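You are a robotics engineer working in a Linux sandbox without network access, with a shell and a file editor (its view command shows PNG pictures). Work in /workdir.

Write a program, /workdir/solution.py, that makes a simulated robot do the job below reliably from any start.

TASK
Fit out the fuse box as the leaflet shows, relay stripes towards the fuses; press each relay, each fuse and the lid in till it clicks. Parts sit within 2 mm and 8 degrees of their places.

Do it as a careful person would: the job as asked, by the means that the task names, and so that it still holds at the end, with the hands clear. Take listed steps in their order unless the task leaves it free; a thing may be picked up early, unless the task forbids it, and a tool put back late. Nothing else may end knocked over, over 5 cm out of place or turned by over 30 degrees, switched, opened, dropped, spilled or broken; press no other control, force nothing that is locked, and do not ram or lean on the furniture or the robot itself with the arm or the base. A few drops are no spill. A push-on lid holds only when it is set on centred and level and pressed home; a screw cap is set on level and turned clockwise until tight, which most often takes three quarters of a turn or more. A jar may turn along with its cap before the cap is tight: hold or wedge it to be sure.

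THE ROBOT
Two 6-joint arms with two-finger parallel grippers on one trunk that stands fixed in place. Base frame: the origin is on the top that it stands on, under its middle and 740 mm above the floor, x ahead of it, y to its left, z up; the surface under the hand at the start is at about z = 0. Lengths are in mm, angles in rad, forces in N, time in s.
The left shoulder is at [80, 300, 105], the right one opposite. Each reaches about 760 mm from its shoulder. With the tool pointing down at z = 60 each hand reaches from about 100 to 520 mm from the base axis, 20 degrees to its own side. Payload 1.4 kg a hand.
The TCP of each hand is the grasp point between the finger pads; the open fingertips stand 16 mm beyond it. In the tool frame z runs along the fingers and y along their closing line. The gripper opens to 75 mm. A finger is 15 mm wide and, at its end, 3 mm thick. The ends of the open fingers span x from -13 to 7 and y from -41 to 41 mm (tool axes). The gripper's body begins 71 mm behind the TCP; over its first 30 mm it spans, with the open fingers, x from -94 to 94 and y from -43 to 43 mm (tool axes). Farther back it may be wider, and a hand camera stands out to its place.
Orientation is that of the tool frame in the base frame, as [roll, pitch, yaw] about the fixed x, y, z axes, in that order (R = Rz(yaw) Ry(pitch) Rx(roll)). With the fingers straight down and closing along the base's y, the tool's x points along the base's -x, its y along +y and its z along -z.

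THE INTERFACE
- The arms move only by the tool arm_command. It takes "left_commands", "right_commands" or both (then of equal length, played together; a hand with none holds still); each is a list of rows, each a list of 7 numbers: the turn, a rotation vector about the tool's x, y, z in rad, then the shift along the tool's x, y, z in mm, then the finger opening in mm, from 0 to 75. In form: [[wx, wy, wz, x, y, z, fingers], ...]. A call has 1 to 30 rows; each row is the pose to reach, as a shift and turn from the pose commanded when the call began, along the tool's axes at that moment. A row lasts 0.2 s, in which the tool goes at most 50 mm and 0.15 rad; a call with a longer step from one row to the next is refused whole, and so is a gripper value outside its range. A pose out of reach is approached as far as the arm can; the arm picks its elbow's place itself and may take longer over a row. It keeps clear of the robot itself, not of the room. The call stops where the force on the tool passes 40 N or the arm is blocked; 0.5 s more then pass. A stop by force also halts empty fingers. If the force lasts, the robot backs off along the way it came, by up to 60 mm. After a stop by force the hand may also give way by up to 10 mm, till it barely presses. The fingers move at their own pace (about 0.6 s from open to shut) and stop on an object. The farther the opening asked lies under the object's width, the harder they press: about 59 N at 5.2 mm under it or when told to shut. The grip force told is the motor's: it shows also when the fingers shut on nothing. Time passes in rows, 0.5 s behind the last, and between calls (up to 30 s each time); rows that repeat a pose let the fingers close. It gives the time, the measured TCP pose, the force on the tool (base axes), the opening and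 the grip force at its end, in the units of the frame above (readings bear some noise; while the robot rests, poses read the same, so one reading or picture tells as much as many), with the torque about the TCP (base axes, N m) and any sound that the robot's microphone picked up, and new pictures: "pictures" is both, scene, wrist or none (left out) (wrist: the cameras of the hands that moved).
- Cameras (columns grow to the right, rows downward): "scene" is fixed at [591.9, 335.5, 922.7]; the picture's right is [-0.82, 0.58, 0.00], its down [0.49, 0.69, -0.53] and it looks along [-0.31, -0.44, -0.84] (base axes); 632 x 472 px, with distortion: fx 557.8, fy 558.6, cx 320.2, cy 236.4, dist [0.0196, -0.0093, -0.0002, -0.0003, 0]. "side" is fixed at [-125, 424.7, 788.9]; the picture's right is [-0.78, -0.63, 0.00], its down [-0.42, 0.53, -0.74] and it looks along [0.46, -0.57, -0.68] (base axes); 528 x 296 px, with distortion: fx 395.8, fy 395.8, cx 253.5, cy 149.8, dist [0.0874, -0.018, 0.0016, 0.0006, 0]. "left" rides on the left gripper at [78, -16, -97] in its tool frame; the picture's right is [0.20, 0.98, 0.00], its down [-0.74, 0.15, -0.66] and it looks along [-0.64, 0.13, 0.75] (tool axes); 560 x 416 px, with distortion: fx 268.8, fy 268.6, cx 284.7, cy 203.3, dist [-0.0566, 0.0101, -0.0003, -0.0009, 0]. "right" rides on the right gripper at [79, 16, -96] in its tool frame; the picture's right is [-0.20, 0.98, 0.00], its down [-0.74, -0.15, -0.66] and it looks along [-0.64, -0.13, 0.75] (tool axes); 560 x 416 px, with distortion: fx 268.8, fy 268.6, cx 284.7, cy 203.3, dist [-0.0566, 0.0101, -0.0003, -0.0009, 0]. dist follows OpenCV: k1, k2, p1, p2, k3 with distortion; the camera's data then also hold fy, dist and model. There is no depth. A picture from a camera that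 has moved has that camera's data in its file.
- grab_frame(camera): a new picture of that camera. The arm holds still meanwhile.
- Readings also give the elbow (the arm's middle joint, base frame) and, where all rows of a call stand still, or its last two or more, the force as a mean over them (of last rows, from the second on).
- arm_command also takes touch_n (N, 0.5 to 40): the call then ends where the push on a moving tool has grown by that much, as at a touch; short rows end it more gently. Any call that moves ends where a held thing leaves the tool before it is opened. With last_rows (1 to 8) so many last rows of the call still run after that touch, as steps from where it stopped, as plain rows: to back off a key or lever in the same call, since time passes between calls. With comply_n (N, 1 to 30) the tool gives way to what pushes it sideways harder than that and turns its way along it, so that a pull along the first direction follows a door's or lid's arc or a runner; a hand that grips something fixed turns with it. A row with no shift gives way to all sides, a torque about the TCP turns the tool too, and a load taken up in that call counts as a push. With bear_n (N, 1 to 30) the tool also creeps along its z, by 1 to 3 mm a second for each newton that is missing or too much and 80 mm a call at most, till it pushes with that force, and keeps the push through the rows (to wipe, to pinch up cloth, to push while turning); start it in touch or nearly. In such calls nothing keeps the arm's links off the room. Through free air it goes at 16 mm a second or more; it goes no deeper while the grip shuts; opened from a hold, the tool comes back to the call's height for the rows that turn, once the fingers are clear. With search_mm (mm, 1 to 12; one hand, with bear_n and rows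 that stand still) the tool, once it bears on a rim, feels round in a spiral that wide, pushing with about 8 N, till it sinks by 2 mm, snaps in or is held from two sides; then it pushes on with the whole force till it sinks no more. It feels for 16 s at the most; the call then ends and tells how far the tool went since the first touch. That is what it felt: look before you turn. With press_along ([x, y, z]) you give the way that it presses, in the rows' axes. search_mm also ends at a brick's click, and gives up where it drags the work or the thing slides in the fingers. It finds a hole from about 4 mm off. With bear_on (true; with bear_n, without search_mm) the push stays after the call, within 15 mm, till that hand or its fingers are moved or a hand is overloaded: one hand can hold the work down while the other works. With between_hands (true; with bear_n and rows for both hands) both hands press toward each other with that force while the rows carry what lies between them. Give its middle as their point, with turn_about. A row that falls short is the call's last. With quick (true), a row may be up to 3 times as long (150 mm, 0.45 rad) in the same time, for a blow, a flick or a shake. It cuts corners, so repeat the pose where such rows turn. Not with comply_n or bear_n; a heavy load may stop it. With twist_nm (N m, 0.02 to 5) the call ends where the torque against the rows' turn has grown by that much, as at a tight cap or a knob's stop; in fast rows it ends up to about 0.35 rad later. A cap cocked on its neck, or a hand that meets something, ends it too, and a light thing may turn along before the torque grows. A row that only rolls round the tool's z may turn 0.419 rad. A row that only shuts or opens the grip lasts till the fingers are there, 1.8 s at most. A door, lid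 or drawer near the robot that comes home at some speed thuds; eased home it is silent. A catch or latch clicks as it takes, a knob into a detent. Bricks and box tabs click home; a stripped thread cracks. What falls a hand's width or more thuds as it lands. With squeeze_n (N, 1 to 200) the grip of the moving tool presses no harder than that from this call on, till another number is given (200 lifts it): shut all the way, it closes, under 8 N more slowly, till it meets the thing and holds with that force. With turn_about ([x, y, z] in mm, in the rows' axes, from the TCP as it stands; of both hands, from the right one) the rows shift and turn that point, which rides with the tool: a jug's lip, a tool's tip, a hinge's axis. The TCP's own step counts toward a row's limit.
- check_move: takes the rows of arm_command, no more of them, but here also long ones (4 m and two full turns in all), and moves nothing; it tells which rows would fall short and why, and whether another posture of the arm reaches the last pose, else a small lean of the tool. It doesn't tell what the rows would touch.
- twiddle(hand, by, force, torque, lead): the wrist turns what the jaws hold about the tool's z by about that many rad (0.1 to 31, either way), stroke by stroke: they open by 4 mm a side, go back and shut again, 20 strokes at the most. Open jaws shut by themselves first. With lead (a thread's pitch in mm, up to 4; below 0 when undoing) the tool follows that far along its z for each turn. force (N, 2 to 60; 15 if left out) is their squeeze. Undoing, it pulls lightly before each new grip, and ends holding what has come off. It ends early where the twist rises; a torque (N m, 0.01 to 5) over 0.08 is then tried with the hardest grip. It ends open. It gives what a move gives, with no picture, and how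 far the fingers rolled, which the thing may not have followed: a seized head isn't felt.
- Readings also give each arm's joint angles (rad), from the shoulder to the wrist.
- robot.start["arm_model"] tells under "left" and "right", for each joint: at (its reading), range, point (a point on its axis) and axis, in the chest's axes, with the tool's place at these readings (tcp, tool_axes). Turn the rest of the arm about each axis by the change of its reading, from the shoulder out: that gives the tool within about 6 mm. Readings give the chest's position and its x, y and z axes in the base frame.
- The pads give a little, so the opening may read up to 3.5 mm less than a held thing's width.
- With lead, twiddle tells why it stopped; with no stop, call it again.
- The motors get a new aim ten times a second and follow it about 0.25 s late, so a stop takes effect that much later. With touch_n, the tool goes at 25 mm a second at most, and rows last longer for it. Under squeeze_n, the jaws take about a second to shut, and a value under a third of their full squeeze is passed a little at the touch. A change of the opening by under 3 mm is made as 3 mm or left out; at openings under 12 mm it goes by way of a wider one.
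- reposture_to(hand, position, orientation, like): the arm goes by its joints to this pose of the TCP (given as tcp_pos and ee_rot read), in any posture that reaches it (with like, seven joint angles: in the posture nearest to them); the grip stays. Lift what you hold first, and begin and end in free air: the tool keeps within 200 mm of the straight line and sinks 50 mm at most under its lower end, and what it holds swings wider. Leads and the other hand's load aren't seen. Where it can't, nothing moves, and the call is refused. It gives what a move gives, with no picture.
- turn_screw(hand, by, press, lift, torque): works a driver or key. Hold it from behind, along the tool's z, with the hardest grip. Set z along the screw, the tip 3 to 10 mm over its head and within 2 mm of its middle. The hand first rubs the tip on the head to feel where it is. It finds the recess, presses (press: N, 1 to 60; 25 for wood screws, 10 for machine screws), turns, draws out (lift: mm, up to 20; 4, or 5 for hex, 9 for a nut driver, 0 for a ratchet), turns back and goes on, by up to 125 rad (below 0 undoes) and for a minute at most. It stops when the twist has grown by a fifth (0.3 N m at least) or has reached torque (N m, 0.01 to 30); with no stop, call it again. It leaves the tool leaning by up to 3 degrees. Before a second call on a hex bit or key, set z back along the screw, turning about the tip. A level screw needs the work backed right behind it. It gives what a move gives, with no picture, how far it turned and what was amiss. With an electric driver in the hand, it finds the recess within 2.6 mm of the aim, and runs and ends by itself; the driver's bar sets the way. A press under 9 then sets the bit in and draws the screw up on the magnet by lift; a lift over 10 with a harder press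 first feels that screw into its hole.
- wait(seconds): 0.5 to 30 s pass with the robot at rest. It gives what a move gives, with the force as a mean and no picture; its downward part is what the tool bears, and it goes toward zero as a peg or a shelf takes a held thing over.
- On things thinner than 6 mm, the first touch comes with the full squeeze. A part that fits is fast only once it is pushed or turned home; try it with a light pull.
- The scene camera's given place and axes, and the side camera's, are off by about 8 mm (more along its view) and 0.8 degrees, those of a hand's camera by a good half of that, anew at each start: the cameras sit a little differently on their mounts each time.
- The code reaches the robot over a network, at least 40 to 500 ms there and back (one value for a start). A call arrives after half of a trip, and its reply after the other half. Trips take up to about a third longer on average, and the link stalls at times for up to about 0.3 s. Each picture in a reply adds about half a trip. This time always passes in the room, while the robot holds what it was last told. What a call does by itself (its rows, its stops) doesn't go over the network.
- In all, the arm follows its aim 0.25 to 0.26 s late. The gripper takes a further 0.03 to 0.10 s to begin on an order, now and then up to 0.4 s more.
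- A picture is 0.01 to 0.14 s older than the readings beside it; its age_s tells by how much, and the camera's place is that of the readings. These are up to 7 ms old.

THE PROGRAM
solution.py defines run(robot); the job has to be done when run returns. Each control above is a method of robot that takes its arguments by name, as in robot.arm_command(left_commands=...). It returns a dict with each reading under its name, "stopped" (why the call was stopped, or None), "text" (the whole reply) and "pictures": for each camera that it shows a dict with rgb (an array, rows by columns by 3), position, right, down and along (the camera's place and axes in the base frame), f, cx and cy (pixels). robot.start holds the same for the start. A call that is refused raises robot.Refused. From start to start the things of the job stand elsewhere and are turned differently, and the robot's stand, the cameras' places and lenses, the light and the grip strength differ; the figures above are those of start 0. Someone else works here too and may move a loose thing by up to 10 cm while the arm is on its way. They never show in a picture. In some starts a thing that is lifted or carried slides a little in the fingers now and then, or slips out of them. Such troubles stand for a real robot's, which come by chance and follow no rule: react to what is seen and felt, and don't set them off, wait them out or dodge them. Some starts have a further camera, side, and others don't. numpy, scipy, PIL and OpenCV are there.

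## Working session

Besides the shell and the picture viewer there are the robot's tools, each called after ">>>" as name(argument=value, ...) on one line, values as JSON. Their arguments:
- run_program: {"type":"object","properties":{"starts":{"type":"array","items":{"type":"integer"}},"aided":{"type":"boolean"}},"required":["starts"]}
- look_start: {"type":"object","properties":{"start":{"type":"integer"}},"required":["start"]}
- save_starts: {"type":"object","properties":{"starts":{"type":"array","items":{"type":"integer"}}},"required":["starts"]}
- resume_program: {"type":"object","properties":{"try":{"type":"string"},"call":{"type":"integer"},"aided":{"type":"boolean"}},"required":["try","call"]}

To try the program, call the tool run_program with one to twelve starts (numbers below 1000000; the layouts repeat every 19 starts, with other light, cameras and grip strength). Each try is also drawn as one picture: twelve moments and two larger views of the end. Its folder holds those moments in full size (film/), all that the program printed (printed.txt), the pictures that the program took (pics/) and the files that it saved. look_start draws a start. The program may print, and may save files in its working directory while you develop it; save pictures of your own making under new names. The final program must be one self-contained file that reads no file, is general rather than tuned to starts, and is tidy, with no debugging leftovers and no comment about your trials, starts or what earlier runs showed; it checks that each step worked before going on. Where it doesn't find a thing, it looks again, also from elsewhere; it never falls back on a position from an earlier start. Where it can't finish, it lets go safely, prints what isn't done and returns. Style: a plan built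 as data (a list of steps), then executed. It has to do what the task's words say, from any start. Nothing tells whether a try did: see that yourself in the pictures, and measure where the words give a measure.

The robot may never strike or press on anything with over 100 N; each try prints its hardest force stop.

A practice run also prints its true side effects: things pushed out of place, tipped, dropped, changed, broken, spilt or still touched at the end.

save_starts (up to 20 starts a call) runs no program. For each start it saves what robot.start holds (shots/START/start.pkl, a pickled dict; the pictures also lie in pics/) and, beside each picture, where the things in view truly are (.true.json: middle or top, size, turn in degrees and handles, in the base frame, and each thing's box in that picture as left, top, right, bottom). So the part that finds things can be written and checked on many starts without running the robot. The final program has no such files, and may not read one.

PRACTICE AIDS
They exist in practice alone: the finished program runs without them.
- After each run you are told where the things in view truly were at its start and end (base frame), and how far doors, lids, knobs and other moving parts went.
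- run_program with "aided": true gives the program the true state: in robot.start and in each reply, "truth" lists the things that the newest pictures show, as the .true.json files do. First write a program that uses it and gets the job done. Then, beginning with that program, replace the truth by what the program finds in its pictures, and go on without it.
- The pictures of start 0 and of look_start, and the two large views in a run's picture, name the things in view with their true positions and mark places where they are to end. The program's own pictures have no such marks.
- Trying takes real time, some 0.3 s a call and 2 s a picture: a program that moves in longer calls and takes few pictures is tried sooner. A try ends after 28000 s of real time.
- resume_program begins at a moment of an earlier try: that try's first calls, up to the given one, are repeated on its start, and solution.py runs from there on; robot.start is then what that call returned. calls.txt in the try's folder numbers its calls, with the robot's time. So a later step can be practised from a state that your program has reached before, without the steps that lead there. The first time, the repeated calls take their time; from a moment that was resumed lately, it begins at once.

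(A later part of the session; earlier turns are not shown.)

```bash
cd /workdir; cat src/a_geo.py src/b_facts.py src/c_sight.py
```

```text
"""Fits out the fuse and relay box as its leaflet shows.

Both arms first calibrate themselves on the print of the box. Each part is then
laid flat, taken from above by the left hand, passed to the right hand, which
holds it from its head, and pressed into its socket. The lid goes on last.
Lengths are in mm, angles in rad unless a name says otherwise.
"""
import copy
import functools
import itertools
import math

import cv2
import numpy as np
from scipy.optimize import least_squares
from scipy.sparse.csgraph import dijkstra
from scipy.spatial.transform import Rotation

rad = np.radians


# ------------------------------------------------------------------ frames

def turn(axis, angle):
    """Rotation(s) about the x (0), y (1) or z (2) axis, as 4x4 frames."""
    angle = np.asarray(angle, float)
    T = np.tile(np.eye(4), angle.shape + (1, 1))
    i, j = (axis + 1) % 3, (axis + 2) % 3
    T[..., i, i] = T[..., j, j] = np.cos(angle)
    T[..., j, i] = np.sin(angle)
    T[..., i, j] = -T[..., j, i]
    return T


def shift(x=0.0, y=0.0, z=0.0):
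    x, y, z = np.broadcast_arrays(x, y, z)
    T = np.tile(np.eye(4), x.shape + (1, 1))
    T[..., 0, 3], T[..., 1, 3], T[..., 2, 3] = x, y, z
    return T


def planar(x, y, yaw, z=0.0):
    return shift(x, y, z) @ turn(2, yaw)


def frame(six):
    """Frame from a rotation vector and a shift."""
    T = shift(*six[3:6])
    T[:3, :3] = cv2.Rodrigues(np.array(six[:3], float))[0]
    return T


def six(T):
    return np.r_[Rotation.from_matrix(T[:3, :3]).as_rotvec(), T[:3, 3]]


def inv(T):
    return np.linalg.inv(T)


def place(T, points):
    """Points (n, 3) as seen from outside the frame(s) T."""
    return np.asarray(points, float) @ np.swapaxes(T[..., :3, :3], -1, -2) + T[..., None, :3, 3]


def spot(T, point):
    return T[..., :3, :3] @ np.asarray(point, float) + T[..., :3, 3]


def yaw_of(T):
    return math.atan2(T[1, 0], T[0, 0])


def gap(A, B):
    """Distance and angle between two frames."""
    d = six(inv(A) @ B)
    return np.linalg.norm(d[3:]), np.linalg.norm(d[:3])


def blend(A, B, count):
    """Frames on the straight way from A (left out) to B."""
    w = six(inv(A) @ B)[:3]
    out = []
    for t in np.arange(1, count + 1) / count:
        T = A @ frame(np.r_[w * t, 0, 0, 0])
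        T[:3, 3] = A[:3, 3] + t * (B[:3, 3] - A[:3, 3])
        out.append(T)
    return np.array(out)


def grid(*axes):
    """All combinations of the given values, one array for each axis."""
    return [a.ravel() for a in np.meshgrid(*axes, indexing="ij")]


DOWN = turn(1, math.pi)  # tool pointing down, closing along y


# -------------------------------------------------------------- kinematics

UPPER, FORE, FORE_BEND, WRIST, HAND, CRANK = 264.0, 252.24, 0.2402, 74.0, 166.3, 44.0
JOINT_LOW = np.array([-2.583, -1.535, 0.5, -1.535, 0.035, -2.059])
JOINT_HIGH = np.array([3.019, 2.059, 3.0, 1.535, 3.106, 2.059])


def chain(side, q):
    """Shoulder, elbow, both wrist joints and the tool; side is -1 (left) or 1."""
    q = np.moveaxis(np.asarray(q, float), -1, 0)
    shoulder = planar(60, -300 * side, side * q[0], 105) @ shift(20)
    elbow = shoulder @ turn(1, q[1]) @ shift(z=UPPER)
    pitch = elbow @ turn(1, q[2] - FORE_BEND) @ shift(z=FORE)
    swing = pitch @ turn(1, q[3] + FORE_BEND - math.pi) @ shift(z=-WRIST)
    tool = swing @ turn(0, side * (math.pi / 2 - q[4])) @ turn(2, -side * q[5]) @ DOWN @ shift(CRANK, 0, HAND)
    return shoulder, elbow, pitch, swing, tool


def forward(side, q):
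    return chain(side, q)[-1]


def inverse(side, T):
    """Joint angles for the tool frame(s) T, NaN out of reach."""
    w = spot(T, [-CRANK, 0, -HAND]) - [60, -300 * side, 105]
    azimuth = np.arctan2(w[..., 1], w[..., 0])
    M = turn(2, -azimuth) @ T @ DOWN
    swing = -np.arcsin(np.clip(M[..., 1, 2], -1, 1))
    pitch = np.arctan2(M[..., 0, 2], M[..., 2, 2]) + math.pi
    roll = np.arctan2(M[..., 1, 0], M[..., 1, 1])
    r = np.hypot(w[..., 0], w[..., 1]) - 20 - WRIST * np.sin(pitch)
    z = w[..., 2] - WRIST * np.cos(pitch)
    c = (r * r + z * z - UPPER ** 2 - FORE ** 2) / (2 * UPPER * FORE)
    bend = np.arccos(np.where(abs(c) <= 1, c, np.nan))
    shoulder = np.arctan2(r, z) - np.arctan2(FORE * np.sin(bend), UPPER + FORE * c)
    elbow = bend + FORE_BEND
    return np.stack([side * azimuth, shoulder, elbow, pitch - shoulder - elbow,
                     math.pi / 2 - side * swing, -side * roll], -1)


def slack(q):
    """How far joint angles are from their nearest limit."""
    return np.nan_to_num(np.minimum(q - JOINT_LOW, JOINT_HIGH - q).min(-1), nan=-9.0)


# ------------------------------------------------------ the job and its things

FUSES = ("red", "yellow", "green", "blue", "yellow", "orange", "green", "red")  # from the red tab
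RELAYS = ("grey", "white", "grey", "teal")

# The box's frame lies in the middle of its top, x away from the red tab, y towards the relays.
BOX_HEIGHT = 50.0
SOCKETS = {"fuse": [shift((i - 3.5) * 31, -27) for i in range(8)],
           "relay": [shift((i - 1.5) * 62, 30) for i in range(4)]}
OUTLINE = {"fuse": (5.95, 16.25), "relay": (15.7, 15.8)}  # half sizes of the printed frames

# A part's frame is its socket's when it is seated: z towards its head, the stripe at -y.
BODY = {"fuse": (9.0, 29.0, 21.6), "relay": (28.0, 28.0, 26.0)}
PINS = {"fuse": 12.4, "relay": 11.0}


class Trouble(Exception):
    """A step did not go as it should."""


# ---------------------------------------------------------------- pictures

class Picture:
    """A picture, its lens and the camera's frame in the room."""

    def __init__(self, data, pose=None):
        self.rgb = np.asarray(data["rgb"])
        self.focal = np.array([data["f"], data.get("fy", data["f"])])
        self.centre = np.array([data["cx"], data["cy"]])
        self.dist = np.array(data.get("dist", [0] * 5), float)
        if pose is None:
            u, _, v = np.linalg.svd(np.c_[data["right"], data["down"], data["along"]])
            pose = shift(*data["position"])
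            pose[:3, :3] = u @ v
        self.pose = pose
        self.balls = np.zeros((0, 3)), np.zeros(0)  # the robot's, in the camera's frame

    def sees(self, points, thing=None, rim=3):
        """Which points are in the picture and not behind the robot."""
        local = place(inv(self.pose) if thing is None else inv(self.pose) @ thing, points)
        return (local[:, 2] > 30) & self.inside(self.project(local), rim) & ~hidden(np.zeros(3), local, *self.balls)

    def free(self):
        """1 where the picture doesn't show the robot."""
        mask = np.ones(self.rgb.shape[:2], np.float32)
        ring = np.linspace(0, 2 * math.pi, 12, endpoint=False)[:, None]
        for middle, radius in zip(*self.balls):
            if middle[2] > 25 and np.linalg.norm(middle) > radius + 20 and np.hypot(*middle[:2]) - radius < 1.6 * middle[2]:
                u, v = np.linalg.svd(middle[None])[2][1:]
                rim = self.project(middle + (radius + 1) * (np.cos(ring) * u + np.sin(ring) * v))
                cv2.fillConvexPoly(mask, rim.round().astype(np.int32), 0)
        mask[[0, -1]] = mask[:, [0, -1]] = 0
        return mask

    def project(self, local):
        """Pixels of points that are given in the camera's frame."""
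        depth = np.maximum(local[..., 2], 1.0)
        x, y = local[..., 0] / depth, local[..., 1] / depth
        r = np.minimum(x * x + y * y, 3)
        k1, k2, p1, p2, k3 = self.dist
        g = 1 + r * (k1 + r * (k2 + r * k3))
        bent = np.stack([x * g + 2 * p1 * x * y + p2 * (r + 2 * x * x),
                         y * g + p1 * (r + 2 * y * y) + 2 * p2 * x * y], -1)
        return bent * self.focal + self.centre

    def pixels(self, points, thing=None):
        """Pixels of points of the room, or of a thing with the given frame."""
        seen = inv(self.pose)
        return self.project(place(seen if thing is None else seen @ thing, points))

    def rays(self, pixels):
        lens = np.array([[self.focal[0], 0, self.centre[0]], [0, self.focal[1], self.centre[1]], [0, 0, 1]])
        flat = cv2.undistortPoints(np.array(pixels, float).reshape(-1, 1, 2), lens, self.dist).reshape(-1, 2)
        return np.c_[flat, np.ones(len(flat))] @ self.pose[:3, :3].T

    def at_height(self, pixels, z):
        rays = self.rays(pixels)
        return self.pose[:3, 3] + rays * (z - self.pose[2, 3]) / np.minimum(rays[:, 2:], -1e-3)

    def inside(self, pixels, rim=3):
        size = np.array(self.rgb.shape[1::-1])
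        return ((pixels > rim) & (pixels < size - 1 - rim)).all(-1)

    def flatten(self, image, plane, half, step):
        """The image as it lies on the xy plane of a frame: rows along y, columns along x."""
        x, y = np.meshgrid(*(np.arange(step / 2 - h, h, step) for h in half))
        return sample(image, self.pixels(np.stack([x, y, 0 * x], -1).reshape(-1, 3), plane).reshape(*x.shape, 2))

    def across(self, thing, points, ways):
        """Pixels of points on a thing's lines, and the lines' normals in the picture."""
        at = self.pixels(points, thing)
        along = self.pixels(points + 0.3 * ways, thing) - at
        along /= np.linalg.norm(along, axis=-1, keepdims=True) + 1e-9
        return at, np.stack([along[..., 1], -along[..., 0]], -1)


def sample(image, pixels, how=cv2.INTER_LINEAR):
    pixels = np.clip(pixels, -1e4, 1e4).astype(np.float32)
    return cv2.remap(image, pixels[..., 0], pixels[..., 1], how, borderMode=cv2.BORDER_REPLICATE)


def blur(image, sigma):
    return cv2.GaussianBlur(image, (0, 0), sigma)


def profiles(image, at, normals, reach):
    """Values across lines, four to the pixel, out to `reach` pixels on both sides."""
    steps = np.arange(-reach, reach + 0.01, 0.25)
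    return sample(image, at[:, None] + normals[:, None] * steps[:, None], cv2.INTER_CUBIC)


def peaks(response):
    """Offset from the middle, in pixels, and height of the peak of each profile."""
    rows = np.arange(len(response))
    k = np.clip(response.argmax(1), 2, response.shape[1] - 3)
    a, b, c = (response[rows, k + d] for d in (-2, 0, 2))
    fine = np.clip((a - c) / np.minimum(a - 2 * b + c, -1e-6), -2, 2)
    return (k + fine - (response.shape[1] - 1) / 2) / 4, b


# --------------------------------------------------------- the print of the box

def print_lines():
    points, ways = [], []
    for kind, (a, b) in OUTLINE.items():
        for socket in SOCKETS[kind]:
            lines = [((s * a, t * (b - 2.5), 0), (0, 1, 0)) for s in (-1, 1) for t in np.linspace(-1, 1, 12)]
            lines += [((t * (a - 2.5), b, 0), (1, 0, 0)) for t in np.linspace(-1, 1, round(a * 0.75))]
            points += [spot(socket, point) for point, _ in lines]
            ways += [way for _, way in lines]
    return np.array(points), np.array(ways, float)


def drawing(half, step, shapes):
    """Rectangles (x, y, half width, half height, value), laid out as Picture.flatten does."""
    image = np.zeros((round(half[1] * 8), round(half[0] * 8)), np.float32)
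    for x, y, a, b, value in shapes:
        rows, columns = ([round(4 * (c + h + s * r)) for s in (-1, 1)]
                         for c, h, r in ((y, half[1], b), (x, half[0], a)))
        image[slice(*rows), slice(*columns)] = value
    return cv2.resize(image, None, fx=0.25 / step, fy=0.25 / step, interpolation=cv2.INTER_AREA)


def print_shapes():
    shapes = []
    for kind, (a, b) in OUTLINE.items():
        for socket in SOCKETS[kind]:
            x, y = socket[:2, 3]
            shapes += [(x, y, a + 0.6, b + 0.6, 1), (x, y, a - 0.6, b - 0.6, 0)]
            shapes.append((x, y - 21, 5, 3, 0.5) if kind == "fuse" else (x, y - 18.7, 11, 1.2, 1))
    return shapes


PRINT_POINTS, PRINT_WAYS = print_lines()
PRINT_HALF = np.array([128, 56])


def track_print(picture, box, usable, reaches=(3, 1.5, 1.5)):
    """Fits the box's frame to the white lines; gives it, the lines' count and their weight."""
    grey = blur(picture.rgb.astype(np.float32).mean(2), 0.6)
    for reach in reaches:
        at, normals = picture.across(box, PRINT_POINTS, PRINT_WAYS)
        cut = profiles(grey, at, normals, reach + 2)
        offsets, heights = peaks(cut[:, 8:-8] - np.maximum(cut[:, :-16], cut[:, 16:]))
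        found = usable & picture.inside(at) & (heights > 10)
        if found.sum() < 30:
            return box, 0, None
        offsets, _ = peaks(2 * cut[:, 8:-8] - cut[:, :-16] - cut[:, 16:])
        points, normals, goal = PRINT_POINTS[found], normals[found], (at + normals * offsets[:, None])[found]
        fit = least_squares(lambda x: ((picture.pixels(points, box @ frame(x)) - goal) * normals).sum(1),
                            np.zeros(6), loss="cauchy", f_scale=reach / 5, x_scale=[0.01] * 3 + [1] * 3, max_nfev=15)
        box = box @ frame(fit.x)
    return box, int((abs(fit.fun) < 0.5).sum()), fit.jac.T @ fit.jac / 0.5 ** 2


def seek_print(picture, box, usable, play):
    """As track_print, for a box that may be `play` mm from where it is thought to be."""
    light = np.log(picture.rgb.astype(np.float32).min(2) + 25)
    pattern = drawing(PRINT_HALF, 1, print_shapes())
    pattern = blur(pattern, 1.5) - blur(pattern, 4)
    matches = []
    for yaw, z in zip(*grid(rad(np.arange(-play // 8, play // 8 + 1) * 1.5), np.arange(-(play // 16), play // 16 + 1) * 9)):
        plane = box @ planar(0, 0, yaw, z)
        flat = picture.flatten(light, plane, PRINT_HALF + play, 1)
        score = cv2.matchTemplate(np.clip(blur(flat, 1) - blur(flat, 3), -0.1, 0.15), pattern, cv2.TM_CCORR)
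        _, best, _, (x, y) = cv2.minMaxLoc(score)
        matches.append((best, plane @ shift(x - play, y - play)))
    matches.sort(key=lambda match: -match[0])
    fits = [track_print(picture, plane, usable, (5, 3, 1.5)) for _, plane in matches[:4]]
    box = max(fits, key=lambda fit: fit[1])[0]
    slips = [x for x in (0, -31, 31, -62, 62) if abs(x) < 1.5 * play]
    return max((track_print(picture, box @ shift(x), usable) for x in slips), key=lambda fit: fit[1])


# ------------------------------------------------- the hand in its own camera

MOUNTS = {"left": frame([*rad([-34.35, -27.97, 74.71]), 78.1, -16.2, -96.25]),
          "right": frame([*rad([-29.5, -36.25, 96.8]), 78.1, 16.2, -96.25])}
TIP = 16.0  # the fingertips' distance beyond the TCP


def finger_lines(opening):
    """Points on the outline of both fingers as the hand's camera sees them, and its direction."""
    corners = [(-37, 1.4, -18), (-20.2, 0.1, 0), (-6, 0, TIP), (5, 0, TIP), (5, 2.8, TIP), (5, 7.63, -10.8), (5, 16.55, -32)]
    spans = [(0.05, 0.95, 6), (0.05, 0.85, 6), (0.3, 0.7, 3), (0.35, 0.65, 4), (0.12, 0.85, 8), (0.15, 1, 8)]
    points, ways = [], []
    for side in (-1, 1):
        line = (np.array(corners) + [0, opening / 2, 0]) * [1, side, 1]
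        for a, b, span in zip(line, line[1:], spans):
            points += [a + (b - a) * t for t in np.linspace(*span)]
            ways += [side * (b - a) / np.linalg.norm(b - a)] * span[2]
    return np.array(points), np.array(ways)


def fit_mount(pictures, mount, opening):
    """The camera's true frame on the tool, from the outline of the fingers; also the share that fits."""
    points, ways = finger_lines(opening)
    warm = blur(np.median([p.rgb.astype(np.float32) @ np.float32([1, 0.3, -0.3]) for p in pictures], 0), 0.6)
    view = copy.copy(pictures[0])
    view.pose = mount
    _, normals = view.across(None, points, ways)
    slips = np.stack(grid(np.arange(-11, 11.1, 0.75), np.arange(-11, 11.1, 0.75), np.arange(-14, 14.1, 2)), -1)
    at = view.project(place(inv(mount), points) - slips[:, None])
    soft = blur(warm, 1.2)
    rise = sample(soft, at + normals) - sample(soft, at - normals)
    x = np.r_[0, 0, 0, slips[np.clip(rise, 0, 16).sum(1).argmax()]]
    spread = np.array([0.005, 0.005, 0.005, 3, 3, 5])
    for reach in (4, 2, 1.5):
        view.pose = mount @ frame(x)
        at, normals = view.across(None, points, ways)
        cut = profiles(warm, at, normals, reach + 1.5)
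        offsets, heights = peaks(cut[:, 8:] - cut[:, :-8])
        goal = at + normals * offsets[:, None]

        def misses(x):
            seen = view.project(place(inv(mount @ frame(x)), points))
            return np.r_[((seen - goal) * normals).sum(1) * (heights > 8), 0.15 * x / spread]

        fit = least_squares(misses, x, loss="soft_l1", f_scale=reach / 6, x_scale="jac")
        x = fit.x
    return mount @ frame(x), np.mean((abs(fit.fun[:-6]) < 0.4) & (heights > 8))
```

```bash
cd /workdir; cat src/d_arm.py src/e_room.py
```

```text
# -------------------------------------------------------------------- an arm

SAG = rad([0.045, 0.1, 0.3, 0.27])  # of joints 2 to 5, for each unit of their load
PLAY = rad(0.11)  # of the first joint, to either side
# An arm's errors: joint offsets, the tool's turn and shift on the wrist, sag, the base's shift.
ERROR_SPREAD = np.r_[rad([0.8] * 3 + [2.5] * 3 + [0.3] * 3), [1.2] * 3, SAG * 0.4, [2.0] * 3]
REST = np.array([0, 0.45, 1.33, 1.4, math.pi / 2, 0])  # the posture in which the TCP reads true
OPEN = 75.0


def bend(q, lag, errors):
    """How far the joints truly are from their readings: offsets, sag under load and play."""
    pitch = q[..., 1:4].sum(-1)
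    wrist = np.sin(pitch) * (0.9 + 0.7 * np.sin(q[..., 4]))
    elbow = 5 * np.sin(q[..., 1] + q[..., 2] - FORE_BEND) + wrist
    loads = np.stack([8 * np.sin(q[..., 1]) + elbow, elbow, wrist, -np.cos(q[..., 4]) * np.cos(pitch)], -1)
    out = np.zeros_like(q) + errors[:6]
    out[..., 0] += lag
    out[..., 1:5] += loads * (SAG + errors[12:16])
    return out


def fittings(side, errors):
    """The true frames of an arm's base and of its tool, each from where it should be."""
    tool = frame(errors[6:12])
    drift = (forward(side, REST + bend(REST, 0, errors)) @ tool - forward(side, REST))[:3, 3]
    return shift(*errors[16:] - drift), tool


class Arm:
    """An arm's state and error model. Frames are true ones, joint angles are as read."""

    def __init__(self, name):
        self.name, self.side = name, {"left": -1, "right": 1}[name]
        self.set_errors(np.zeros(len(ERROR_SPREAD)))
        self.mount = MOUNTS[name]
        self.q, self.lag = None, 0.0
        self.aim = None  # the pose last commanded, where it is known
        self.jaws = OPEN  # the opening asked for
        self.load = None  # what it carries

    def set_errors(self, errors):
        self.errors = errors
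        self.base, self.flange = fittings(self.side, errors)

    def read(self, reply):
        self.reading = shift(*reply[self.name + "_tcp_pos"])
        self.reading[:3, :3] = Rotation.from_euler("xyz", reply[self.name + "_ee_rot"]).as_matrix()
        q = inverse(self.side, self.reading)
        self.passed([q if np.isfinite(q).all() else np.delete(reply[self.name + "_joint angles"], 2)])
        self.opening = reply[self.name + "_opening"]
        self.force = np.array(reply[self.name + "_wrist_force"])

    def passed(self, path):
        for q in path:
            if self.q is not None:
                self.lag = np.clip(self.lag - (q[0] - self.q[0]), -PLAY, PLAY)
            self.q = q

    def links(self, q):
        *links, tool = chain(self.side, q + bend(q, self.lag, self.errors))
        return [self.base @ T for T in (*links, tool @ self.flange)]

    @property
    def tool(self):
        return self.links(self.q)[-1]

    def joints(self, T):
        """The readings at which the tool is truly at the frame(s) T."""
        true = inverse(self.side, inv(self.base) @ T @ inv(self.flange))
        lag = np.clip(self.lag - (true[..., 0] - self.errors[0] - self.lag - self.q[0]), -PLAY, PLAY)
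        return true - bend(true - bend(true, lag, self.errors), lag, self.errors)

    def slack(self, T):
        q = self.joints(T)
        return np.minimum(slack(q), slack(q + self.errors[:6]) + 0.03)

    def rows(self, path):
        """Rows for arm_command that lead through the given joint angles."""
        steps = inv(self.reading if self.aim is None else self.aim) @ forward(self.side, path)
        return [[*six(step).tolist(), float(self.jaws)] for step in steps]


def calibrate(arms, boxes, views):
    """Fits the arms' errors and the places the box has had to all views of its print."""
    count = 2 * len(ERROR_SPREAD)
    groups = [(k, arm, [view for view in views if view["arm"] == arm.name]) for k, arm in enumerate(arms)]
    groups = [(k, arm, {key: np.array([view[key] for view in own]) for key in own[0]}) for k, arm, own in groups if own]
    level = np.array([planar(*box[:2, 3], yaw_of(box), BOX_HEIGHT) for box in boxes])

    def unpack(x):
        tilt, moves = x[count:count + 2] * rad(0.5), x[count + 2:].reshape(-1, 3) * [30, 30, 0.2]
        return x[:count].reshape(2, -1) * ERROR_SPREAD, level @ planar(*moves.T) @ frame([*tilt, 0, 0, 0, 0])

    def misses(x):
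        errors, places = unpack(x)
        out = [x * 0.7]
        for k, arm, own in groups:
            base, flange = fittings(arm.side, errors[k])
            tools = base @ forward(arm.side, own["q"] + bend(own["q"], own["lag"], errors[k])) @ flange
            miss = inv(tools @ arm.mount @ own["seen"]) @ places[own["place"]]
            miss = np.c_[Rotation.from_matrix(miss[:, :3, :3]).as_rotvec(), miss[:, :3, 3]]
            out.append((own["weight"] @ miss[..., None]).ravel())
        return np.concatenate(out)

    start = np.r_[np.ravel([arm.errors / ERROR_SPREAD for arm in arms]), np.zeros(2 + 3 * len(boxes))]
    errors, places = unpack(least_squares(misses, start, loss="soft_l1", f_scale=2, max_nfev=12).x)
    for arm, own in zip(arms, errors):
        arm.set_errors(own)
    return list(places)


def view_weight(tool, box, sharpness):
    """Whitens a view's miss, in the box's frame: the picture's own blur plus the arm's scatter."""
    T = inv(box) @ tool
    carry = np.kron(np.eye(2), T[:3, :3])
    carry[3:, :3] = np.cross(T[:3, 3], T[:3, :3].T).T
    scatter = carry @ np.diag(np.r_[rad([0.15] * 3), [0.4] * 3] ** 2) @ carry.T
    return np.linalg.cholesky(inv(inv(sharpness + 1e-3 * np.eye(6)) + scatter)).T


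# ------------------------------------------------------------ keeping clear

def finger_balls():
    """One finger as balls (x, y, z, radius), y counted from its pad."""
    balls = []
    for z in (14.6, 12, 9, 6, 2, -2, -7, -12, -18, -25, -33, -42, -52):
        radius = np.interp(-z, [-16, 10.8, 32, 52], [1.4, 3.8, 8.3, 12])
        back = np.interp(-z, [-16, 0, 18, 52], [-6, -20.2, -37, -92])
        xs = np.linspace(back + radius, 5 - radius, 2 + int((5 - back) / (1.3 * radius + 2.5)))
        balls += [(x, radius, z, radius) for x in xs]
    return np.array(balls)


FINGER_BALLS = finger_balls()
HAND_BALLS = np.array(
    [(x, y, -80, 19) for x in (-88, -64, -38, -12) for y in (-32, -11, 11, 32)]
    + [(-44, 0, z, 34) for z in (-115, -140, -165)]
    + [(x, 0, z, 24) for x, z in ((0, -125), (25, -135), (52, -135))]
    + [(84, y, z, 24) for y in (-12, 12) for z in (-106, -126)], float)
LINK_BALLS = [np.array(balls, float) for balls in (
    [(0, 0, z, 48) for z in (-60, -10)] + [(0, 0, z, 42) for z in np.linspace(40, UPPER, 6)],
    [(-x, 0, z, 40) for x, z in zip((35, 45, 35, 25, 10), np.linspace(45, FORE - 10, 5))],
    [(0, 0, -z, 38) for z in (0, 37, WRIST)])]


def hand_balls(opening):
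    finger = FINGER_BALLS + [0, opening / 2, 0, 0]
    return np.vstack([finger, finger * [1, -1, 1, 1], HAND_BALLS])


def block(T, low, high):
    """A cuboid between two corners, given in the frame T, as its middle's frame and its half sizes."""
    low, high = np.array(low, float), np.array(high, float)
    return T @ shift(*(low + high) / 2), (high - low) / 2


def block_balls(blocks, radius):
    """Balls that fill the given blocks."""
    balls = []
    for T, half in blocks:
        r = min(radius, half.min())
        axes = (np.linspace(r - h, h - r, 1 + math.ceil((h - r) / max(r, 2))) for h in half)
        points = place(T, np.stack(grid(*axes), -1))
        balls.append(np.c_[points, np.full(len(points), r)])
    return np.vstack(balls)


def distance(points, radii, blocks):
    """For each set of balls (..., n, 3), the least distance to any block."""
    least = np.full(points.shape[:-2], 999.0)
    points = points.astype(np.float32)
    for T, half in blocks:
        out = abs((points - T[:3, 3].astype(np.float32)) @ T[:3, :3].astype(np.float32)) - half.astype(np.float32)
        x, y, z = np.moveaxis(out, -1, 0)
        inner = np.minimum(np.maximum(np.maximum(x, y), z), 0)
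        outer = np.sqrt(np.maximum(x, 0) ** 2 + np.maximum(y, 0) ** 2 + np.maximum(z, 0) ** 2)
        least = np.minimum(least, (inner + outer - radii).min(-1))
    return least


def apart(points, radii, others, other_radii):
    """For each set of balls (..., n, 3), the least distance to the other balls (m, 3)."""
    squares = (points ** 2).sum(-1)[..., None] - 2 * points @ others.T + (others ** 2).sum(-1)
    return ((np.sqrt(np.maximum(squares, 0)) - other_radii).min(-1) - radii).min(-1)


def hidden(eye, points, middles, radii):
    """Which points the balls hide from the eye."""
    ways = points - eye
    lengths = np.linalg.norm(ways, axis=-1, keepdims=True)
    along = (ways / lengths) @ (middles - eye).T
    aside = ((middles - eye) ** 2).sum(-1) - along ** 2
    return ((aside < radii ** 2) & (along > 30) & (along < lengths)).any(-1)


def arm_balls(arm, q, extra=None):
    """Middles and radii of the balls of an arm at the joint angles q; the first two are its base."""
    shoulder, elbow, pitch, _, tool = arm.links(np.asarray(q))
    hand = hand_balls(max(arm.jaws, arm.opening))
    hand = hand if extra is None else np.vstack([hand, extra])
    sets = list(zip((shoulder, elbow, pitch, tool), LINK_BALLS + [hand]))
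    points = np.concatenate([place(T, balls[:, :3]) for T, balls in sets], -2)
    points[..., :2, :] = [(60, -300 * arm.side, 30), (60, -300 * arm.side, 85)]
    return points, np.concatenate([balls[:, 3] for _, balls in sets])


def route(start, goal, room_at, margin, seed):
    """Joint angles from start to goal between which the straight ways keep `margin` mm clear."""
    random = np.random.default_rng(seed)
    weights = np.array([1, 1, 1, 0.6, 0.5, 0.3])
    ends = np.array([start, goal])
    tight = room_at(ends) - 2

    def clear(a, b):
        way = np.linspace(a, b, 3 + int(abs((b - a) * weights).max() / 0.035))
        near = np.linalg.norm((way[:, None] - ends) * weights, axis=-1)
        return (room_at(way) >= np.minimum(margin, (tight + 60 * near).min(1))).all()

    if clear(start, goal):
        return [start, goal]
    for spread in (0.25, 0.45, 0.8):
        nodes = start + (goal - start) * np.clip(random.uniform(-0.4, 1.4, (160, 1)), 0, 1)
        nodes += random.normal(size=nodes.shape) * spread * random.uniform(0.3, 1, (len(nodes), 1))
        nodes = np.clip(nodes, JOINT_LOW + [0.2, 0.2, 0.15, 0.15, 0.3, 0.1], JOINT_HIGH - [0.2, 0.2, 0.2, 0.15, 0.3, 0.1])
        nodes = np.vstack([ends, nodes[room_at(nodes) > margin + 5][:70]])
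        costs = np.linalg.norm((nodes[:, None] - nodes) * weights, axis=-1) + 0.15
        costs[0, 1] = costs[1, 0] = 0
        passed = set()
        for _ in range(150):
            lengths, before = dijkstra(costs, indices=1, return_predecessors=True)
            if np.isinf(lengths[0]):
                break
            way = [0]
            while way[-1] != 1:
                way.append(before[way[-1]])
            for a, b in zip(way, way[1:]):
                if (a, b) not in passed and not clear(nodes[a], nodes[b]):
                    costs[a, b] = costs[b, a] = 0
                    break
                passed.add((a, b))
            else:
                return list(nodes[way])
    raise Trouble("no free way")
```

```bash
cd /workdir; cat src/f_rig.py dev/exp.py dev/collect.py t.py dev/tape.py dev/truth.py dev/build.sh
```

```text
# ------------------------------------------------------------------ moving

def paced(way, side, stride):
    """Rows along a way of joint angles: eased at both ends, `stride` mm at the most."""
    frames = forward(side, way)
    moves = np.linalg.norm(np.diff(frames[:, :3, 3], axis=0), axis=1) / stride
    turns = Rotation.from_matrix(np.swapaxes(frames[:-1, :3, :3], 1, 2) @ frames[1:, :3, :3]).magnitude() / 0.135
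    covered = np.r_[0, np.cumsum(np.maximum(moves, turns) + 1e-9)]
    count = math.ceil(covered[-1] + (1 if covered[-1] > 1.5 else 0))
    speeds = np.ones(count)
    speeds[[0, -1]] = 0.5
    marks = np.cumsum(speeds) / speeds.sum() * covered[-1]
    return np.stack([np.interp(marks, covered, joint) for joint in way.T], -1)


class Rig:
    """Both arms, their way to the robot and the blocks that they keep clear of."""

    def __init__(self, robot):
        self.robot = robot
        self.left, self.right = self.arms = [Arm("left"), Arm("right")]
        self.routes = 0
        self.note(robot.start)

    def note(self, reply):
        self.reply = reply
        for arm in self.arms:
            arm.read(reply)

    def other(self, arm):
        return self.right if arm is self.left else self.left

    def blocks(self, without=()):
        raise NotImplementedError

    def room_at(self, arm, without=(), alone=False):
        """A function that tells, for joint angles, how many mm the arm and its load stay clear."""
        blocks = self.blocks(without)
        others, other_radii = arm_balls(self.other(arm), self.other(arm).q)
        coarse = (other_radii > 5) | (np.arange(len(others)) % 5 == 0)
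        others, other_radii = others[coarse], np.maximum(other_radii[coarse], 7)
        load = None if arm.load is None else arm.load.balls()

        def room(q):
            points, radii = arm_balls(arm, q, load)
            points, radii = points[..., 2:, :], radii[2:]
            least = np.minimum(distance(points, radii, blocks), (points[..., 2] - radii).min(-1))
            own = apart(points[..., 14:, :], radii[14:], np.array([[60, -300 * arm.side, z] for z in (30, 90)]), 55)
            least = np.minimum(least, own)
            return least if alone else np.minimum(least, apart(points, radii, others, other_radii) - 5)

        return room

    def send(self, arm, path, **options):
        """Plays rows of joint angles; gives the reason why they were stopped, if they were."""
        for k in range(0, len(path), 30):
            piece = path[k:k + 30]
            try:
                reply = self.robot.arm_command(**{arm.name + "_commands": arm.rows(piece)}, **options)
            except self.robot.Refused as refusal:
                arm.aim = None
                raise Trouble(f"a move was refused: {refusal}") from refusal
            yielding = reply["stopped"] or "bear_n" in options or "comply_n" in options
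            if not yielding:
                arm.passed(piece)
            arm.aim = None if yielding else forward(arm.side, piece[-1])
            self.note(reply)
            if reply["stopped"]:
                return reply["stopped"]
        return None

    def anchor(self, arm):
        """Commands the pose that the arm is in, so that the command is known again; in free air only."""
        aim = forward(arm.side, np.clip(arm.q, JOINT_LOW + 0.02, JOINT_HIGH - 0.02))
        try:
            self.note(self.robot.reposture_to(
                hand=arm.name, position=aim[:3, 3].tolist(), like=np.insert(arm.q, 2, 0).tolist(),
                orientation=Rotation.from_matrix(aim[:3, :3]).as_euler("xyz").tolist()))
            arm.aim = aim
        except self.robot.Refused:
            arm.aim = None

    def aimed(self, arm):
        """The joint angles from which the next move starts."""
        return arm.q if arm.aim is None else inverse(arm.side, arm.aim)

    def travel(self, arm, goal, margin=14):
        """Goes to a frame by a free way."""
        if arm.slack(goal) < 0:
            raise Trouble("out of reach")
        if arm.aim is None:
            self.anchor(arm)
        self.routes += 1
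        corners = route(self.aimed(arm), arm.joints(goal), self.room_at(arm), margin, self.routes)
        legs = [paced(np.linspace(a, b, 60), arm.side, 42) for a, b in zip(corners, corners[1:])]
        stop = self.send(arm, np.vstack([row for leg in legs for row in (leg, leg[-1:])]))
        if stop:
            raise Trouble(f"stopped on the way: {stop}")

    def line(self, arm, goal, stride=20, **options):
        """Goes straight to a frame; gives the reason why it was stopped, if it was."""
        start = self.aimed(arm)
        way = np.vstack([start, arm.joints(blend(arm.links(start)[-1], goal, 24))])
        if not np.isfinite(way).all():
            raise Trouble("out of reach")
        return self.send(arm, paced(way, arm.side, stride), **options)

    def settle(self, arm, goal, within=1.0, tries=3):
        """Makes up for the joints' friction till the tool is at the frame; gives the shift that it took."""
        trim = np.zeros(3)
        for _ in range(tries):
            miss = goal[:3, 3] - arm.tool[:3, 3]
            if np.linalg.norm(miss) < within:
                break
            trim += 0.6 * miss
            self.line(arm, shift(*trim) @ goal)
        return trim

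    def grip(self, arm, opening, **options):
        arm.jaws = opening
        self.send(arm, np.array([self.aimed(arm)]), **options)

    def picture(self, arm):
        picture = Picture(self.robot.grab_frame(camera=arm.name)["pictures"][arm.name], arm.tool @ arm.mount)
        middles, radii = (np.concatenate(pair) for pair in zip(*(arm_balls(each, each.q) for each in self.arms)))
        picture.balls = place(inv(picture.pose), middles), radii + 0.7
        picture.taken = arm, arm.q
        return picture

    def viewpoints(self, arm, target, distances, margin=25):
        """Free tool frames from which the camera has the target in clear view, and how steeply each looks."""
        yaw, tilt, roll, far = grid(rad(np.arange(0, 360, 15)), rad(np.arange(-45, 46, 15)), rad(np.arange(-30, 31, 15)), distances)
        frames = turn(2, yaw) @ turn(0, roll) @ DOWN @ turn(1, tilt)
        sights = frames[:, :3, :3] @ arm.mount[:3, :3] @ [0, -0.26, 0.966]
        eyes = target - sights * far[:, None]
        frames[:, :3, 3] = eyes - frames[:, :3, :3] @ arm.mount[:3, 3]
        good = (sights[:, 2] < -0.55) & (arm.slack(frames) > 0.1)
        frames, sights, eyes = frames[good], sights[good], eyes[good]
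        q = arm.joints(frames)
        good = self.room_at(arm)(q) > margin
        others = arm_balls(self.other(arm), self.other(arm).q)
        middles, radii = arm_balls(arm, q)
        for k in np.flatnonzero(good):
            good[k] = not (hidden(eyes[k], target[None], middles[k, :16], radii[:16] + 25)[0]
                           or hidden(eyes[k], target[None], others[0], others[1] + 25)[0])
        ways = target + (eyes[:, None] - target) * np.linspace(0.25, 0.9, 8)[:, None]
        good &= distance(ways, 0, self.blocks(("unknown",))) > 12
        return frames[good], -sights[good, 2]

    def face(self, arm, target, distances, margin=25, steepness=3.0):
        """Takes the camera to a steep view of the target that isn't far to go."""
        frames, steep = self.viewpoints(arm, np.array(target, float), distances, margin)
        if not len(frames):
            raise Trouble("no place to look from")
        way = np.linalg.norm((arm.joints(frames) - arm.q) * [1, 1, 1, 0.6, 0.6, 0.3], axis=1)
        self.travel(arm, frames[np.argmax(steepness * steep - 0.3 * way)], margin - 5)
import sys,pickle,time,os,re; sys.path.insert(0,'/workdir/dev')
from lib import *
import truth
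from tape import Tape
np.set_printoptions(precision=1,suppress=True,linewidth=170)
def deg6(T): return six(T)*([57.3]*3+[1]*3)
class Held:
    def __init__(s,kind,T): s.kind,s.T=kind,T
    def balls(s): b=BODY[s.kind]; return block_balls([block(s.T,[-b[0]/2,-b[1]/2,-PINS[s.kind]],[b[0]/2,b[1]/2,b[2]])],5)
class X(Rig):
    def __init__(s,robot,start):
        super().__init__(Tape(robot)); s.T=truth.truth(start); b=truth.thing(start,'fuse box'); s.boxes=[planar(*b['centre'][:2],rad(b['yaw']),50)]; s.views=[]; s.gone=[]
        for a in s.arms: a.mount,_=fit_mount([Picture(robot.start['pictures'][a.name])],a.mount,75)
    def blocks(s,without=()):
        B=[block(np.eye(4),[-250,-25,0],[25,25,900]),block(np.eye(4),[-45,-45,0],[45,45,70]),block(np.eye(4),[530,-420,0],[800,40,265])]
        for t in s.T:
            sz=np.array(t['size'])/2
            if t['tilt']>45: sz=sz[::-1]
            if t not in s.gone and 'leaflet' not in t['name']: B.append((planar(*t['centre'][:2],rad(t['yaw']),t['centre'][2]),sz))
        return B
    def look_box(s,arm,play=16):
        p=s.picture(arm); B,n,H=seek_print(p,s.boxes[-1],np.ones(len(PRINT_POINTS),bool),play); d=deg6(inv(s.boxes[-1])@B)
        if n>80:
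            s.views.append(dict(arm=arm.name,q=arm.q,lag=arm.lag,seen=inv(p.pose)@B,place=len(s.boxes)-1,weight=view_weight(arm.tool,B,H)))
            s.boxes=calibrate(s.arms,s.boxes,s.views)
        return n,d
    def calib(s,arm,N=9):
        rng=np.random.default_rng(1); done=[]
        for k in range(N):
            q=rng.uniform(JOINT_LOW+.2,JOINT_HIGH-.2,(30000,6)); q[:,0]=rng.uniform(-.6,1.6,len(q)); q[:,4]=rng.uniform(.7,2.4,len(q)); q[:,1]=rng.uniform(-.4,1.3,len(q))
            T=arm.links(q)[-1]; c=place(inv(T@arm.mount)@s.boxes[-1],[[-90,0,0],[90,0,0],[0,0,0]]); u=c[...,:2]/np.maximum(c[...,2:],1)
            cam=(T@arm.mount)[:,:3,3]-s.boxes[-1][:3,3]
            ok=(abs(u[...,0])<.9).all(1)&(u[...,1]>-.65).all(1)&(u[...,1]<.2).all(1)&(c[:,2,2]<290)&(cam[:,2]>.55*np.linalg.norm(cam,axis=1))&(T[:,2,2]<-.3)
            q=q[ok]; q=q[s.room_at(arm)(q)>(60 if k<2 else 35)]
            sc=np.min([np.linalg.norm((q-d)*[1.5,1.5,1.5,1,1.3,.5],axis=1) for d in done],0) if done else -np.linalg.norm(q-arm.q,axis=1)
            g=q[sc.argmax()]; done.append(g); s.travel(arm,arm.links(g)[-1],40 if k<2 else 25)
            print(arm.name,k,len(q),*s.look_box(arm,48 if k<3 else 16))
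    def show(s,arm,tag,goal=None):
        r=s.reply; n=arm.name
        print(s.robot.n,tag,'t',r['time'],'p',arm.tool[:3,3],'' if goal is None else deg6(inv(goal)@arm.tool),'F',r[n+'_wrist_force'],'op',r[n+'_opening'],r[n+'_finger_force'],{k:v for k,v in r.items() if not k.startswith(('left_','right_','chest','text','pictures','time','truth')) and v is not None})
    def save(s,name):
        r=s.robot; s.robot=None; pickle.dump(s,open(f'/workdir/v/{name}.pkl','wb')); s.robot=r; print('saved',name,'call',r.n)
def restore(robot,name):
    s=pickle.load(open(f'/workdir/v/{name}.pkl','rb')); s.robot=Tape(robot); return s
def GL(kind,tilt,Z=4):
    X=-2.8 if kind=='fuse' else -6
    return shift(X,0,Z)@turn(1,-math.pi/2)@turn(1,tilt)@shift(0.5,0,-TIP)
def GR(kind,yaw,lean,Z=9):
    return shift(0,0,Z)@turn(2,yaw)@DOWN@turn(1,lean)@shift(0.5,0,-TIP)
def lying(x,name,i,head):
    t=[t for t in x.T if t['name']==name and t['tilt']>45][i]; k=name.split()[1]; x.gone.append(t)
    return planar(*t['centre'][:2],rad(head),4.1 if k=='fuse' else 14)@turn(2,math.pi)@turn(1,-math.pi/2)@shift(z=-(BODY[k][2]-PINS[k])/2)
def meeting(x,gl,gr):
    rng=np.random.default_rng(0); v=np.array([.17,-.9,1,280,-20,150])+rng.normal(size=(3000,6))*[.2,.2,.2,30,50,20]
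    H=shift(*v[:,3:].T); H[:,:3,:3]=Rotation.from_rotvec(v[:,:3]).as_matrix()
    s=np.min([a.slack(H@g@shift(z=-b)) for a,g in ((x.left,gl),(x.right,gr)) for b in (0,50)],0); o=np.argsort(-s)[:100]; H=H[o]; s=s[o]
    for a,g in ((x.left,gl),(x.right,gr)):
        for b in (0,50): s=np.minimum(s,x.room_at(a,alone=True)(a.joints(H@g@shift(z=-b)))/100)
    print('meet',s.max(),H[s.argmax()][:3,3]); return H[s.argmax()]
def pick(x,P,kind,tilt):
    L=x.left; g=GL(kind,rad(tilt)); T=P@g; print('slack',L.slack(T),L.slack(shift(z=40)@T)); x.grip(L,45)
    x.travel(L,shift(z=40)@T); x.show(L,'hover',shift(z=40)@T); x.settle(L,shift(z=40)@T); x.show(L,'settled',shift(z=40)@T); x.picture(L)
    x.line(L,shift(z=12)@T); x.settle(L,shift(z=12)@T); x.show(L,'low',shift(z=12)@T); x.picture(L)
    x.line(L,T,6); x.show(L,'down',T)
    x.grip(L,0); x.show(L,'shut',T); x.picture(L)
    L.load=Held(kind,inv(L.tool)@P); x.line(L,shift(z=50)@T); x.show(L,'up'); x.picture(L)
    return g
def hand(x,kind,gl,gr,op):
    L,R=x.arms; H=meeting(x,gl,gr); x.travel(L,H@gl); x.settle(L,H@gl); x.show(L,'meet',H@gl); x.picture(L)
    H=L.tool@L.load.T; x.grip(R,op); x.travel(R,H@gr@shift(z=-50)); x.settle(R,H@gr@shift(z=-50)); x.show(R,'stand',H@gr); x.picture(R)
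    x.line(R,H@gr@shift(z=-20)); x.settle(R,H@gr@shift(z=-20)); x.show(R,'near',H@gr); x.picture(R); x.picture(L)
    x.line(R,H@gr,6); x.settle(R,H@gr); x.show(R,'in',H@gr); x.picture(R); x.picture(L)
    x.grip(R,0); x.show(R,'shut',H@gr); x.show(L,'other',H@gl); x.picture(R); x.picture(L)
    R.load=Held(kind,inv(R.tool)@H); L.load=None
    x.grip(L,42); x.show(R,'free',H@gr);x.picture(L); x.line(L,L.tool@shift(z=-45)); x.picture(R); x.picture(L)
    x.travel(L,L.links(np.array([0,0.0,1.3,1.3,1.57,0]))[-1])
"""Collects survey, calibration and close-up pictures, steering by the truth (dev only)."""
from exp import *
PARK={'left':[-0.5,-0.25,1.25,1.35,1.57,0],'right':[-0.5,-0.25,1.25,1.35,1.57,0]}
SPOTS={'right':[(330,-430),(490,-120),(310,-110),(120,-90)],'left':[(160,400),(350,340),(530,330),(510,90),(330,110),(120,110)]}
class C(X):
    known=False
    def blocks(s,without=()):
        B=[block(np.eye(4),[-250,-25,0],[25,25,900]),block(np.eye(4),[-45,-45,0],[45,45,70]),block(shift(465)@turn(1,rad(20)),[0,-900,-50],[300,900,900])]
        if not s.known: return B+([] if 'unknown' in without else [block(np.eye(4),[0,-800,0],[800,800,80])])
        B[2]=block(shift(465)@turn(1,rad(20)),[0,-450,-50],[300,170,282])
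        return B+super().blocks()[3:]
def collect(robot,s):
    x=C(robot,s); L,R=x.arms; pics=[]
    park=lambda a:x.travel(a,a.links(np.array(PARK[a.name]))[-1])
    def snap(a,tag): p=x.picture(a); p.tag=tag; pics.append(p); return p
    park(L)
    for a in (R,L):
        for xy in SPOTS[a.name]:
            try: x.face(a,(*xy,0),[300,340],35); snap(a,'survey')
            except Trouble as e: print(a.name,xy,e)
        done=[]
        F,st=x.viewpoints(a,x.boxes[-1][:3,3],[200,260],35); Q=a.joints(F)
        for k in range(7):
            sc=np.min([np.linalg.norm((Q-d)*[1.5,1.5,1.5,1,1.3,.5],axis=1) for d in done],0) if done else st
            i=sc.argmax(); done.append(Q[i]); x.travel(a,a.links(Q[i])[-1],30); p=snap(a,'box')
            B,n,H=seek_print(p,x.boxes[-1],p.sees(PRINT_POINTS,x.boxes[-1]),48 if k<2 else 16); d=deg6(inv(x.boxes[-1])@B)
            if n>80:
                x.views.append(dict(arm=a.name,q=a.q,lag=a.lag,seen=inv(p.pose)@B,place=0,weight=view_weight(a.tool,B,H))); x.boxes=calibrate(x.arms,x.boxes,x.views)
            if n<150 or k==6: print(a.name,k,len(F),n,d)
        if a is R: park(a)
    x.known=True
    for t in x.T:
        if t['name'].endswith(('fuse','relay')):
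            try: x.face(L,t['centre'],[170,200],20); snap(L,t)
            except Trouble as e: print(t['name'],t['centre'],e)
    park(L); t=[t for t in x.T if t['name']=='clear lid'][0]
    x.face(R,(*t['centre'][:2],70),[190],20); snap(R,t)
    for p in pics: a,q=p.taken; p.pose=a.links(q)[-1]@a.mount
    print(s,deg6(inv(planar(*truth.thing(s,'fuse box')['centre'][:2],rad(truth.thing(s,'fuse box')['yaw']),50))@x.boxes[-1]))
    x.robot=None; pickle.dump((x,pics),open(f'/workdir/v/data{s}.pkl','wb'))
def start_no(): return int(re.search(r'start(\d+)',os.getcwd()).group(1))
import sys; sys.path.insert(0,'dev')
from collect import *
class Fake:
    Refused=KeyError
    def __init__(s,n): s.start=pickle.load(open(f'/workdir/shots/{n}/start.pkl','rb'))
os.chdir('/tmp')
for s in (0,5,6,9):
    x=C(Fake(s),s); L,R=x.arms
    for a in x.arms: a.q=np.array(PARK[a.name])
    print(L.tool[:3,3])
    for a in (R,L):
        t=time.time(); print([(len(F),st.max().round(2) if len(F) else 0) for F,st in [x.viewpoints(a,np.array((*xy,0.)),[300,340],35) for xy in SPOTS[a.name]]],len(x.viewpoints(a,x.boxes[-1][:3,3],[200,260],35)[0]),time.time()-t)
    x.known=True
    print([(len(F),round(float(st.max()),2) if len(F) else 0) for F,st in [x.viewpoints(L,np.array(t['centre']),[170,200],20) for t in x.T if t['name'].endswith(('fuse','relay'))]])
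"""Records every call and reply (dev only)."""
import pickle, numpy as np, cv2, time
class Tape:
    def __init__(s,robot):
        s.robot=robot; s.start=robot.start; s.Refused=robot.Refused; s.n=0; s.f=open('tape.pkl','wb'); s.truth=robot.start.get('truth')
        pickle.dump((0,'start',{},robot.start),s.f)
    def __getattr__(s,name):
        def call(**kw):
            s.n+=1
            r=getattr(s.robot,name)(**kw); pickle.dump((s.n,name,kw,r),s.f); s.f.flush(); s.last=r
            if r.get('truth'): s.truth=r['truth']
            return r
        return call
def load(run):
    import glob
    f=open(glob.glob(f'/workdir/runs/{run}*/tape.pkl')[0],'rb'); out=[]
    while True:
        try: out.append(pickle.load(f))
        except EOFError: return out
import json,glob
def truth(s):
    T={}
    for f in glob.glob(f'/workdir/shots/{s%19}/pics/*.true.json'):
        for t in json.load(open(f))['things']: T[(t['name'],tuple(t['centre']))]=t
    return list(T.values())
def thing(s,n): return next((t for t in truth(s) if t['name']==n),None)
#!/bin/bash
cd /workdir; cat src/[a-z]_*.py > dev/lib.py; python3 -m pyflakes dev/lib.py 2>/dev/null; python3 -c "import sys; sys.path.insert(0,'dev'); import lib"
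```

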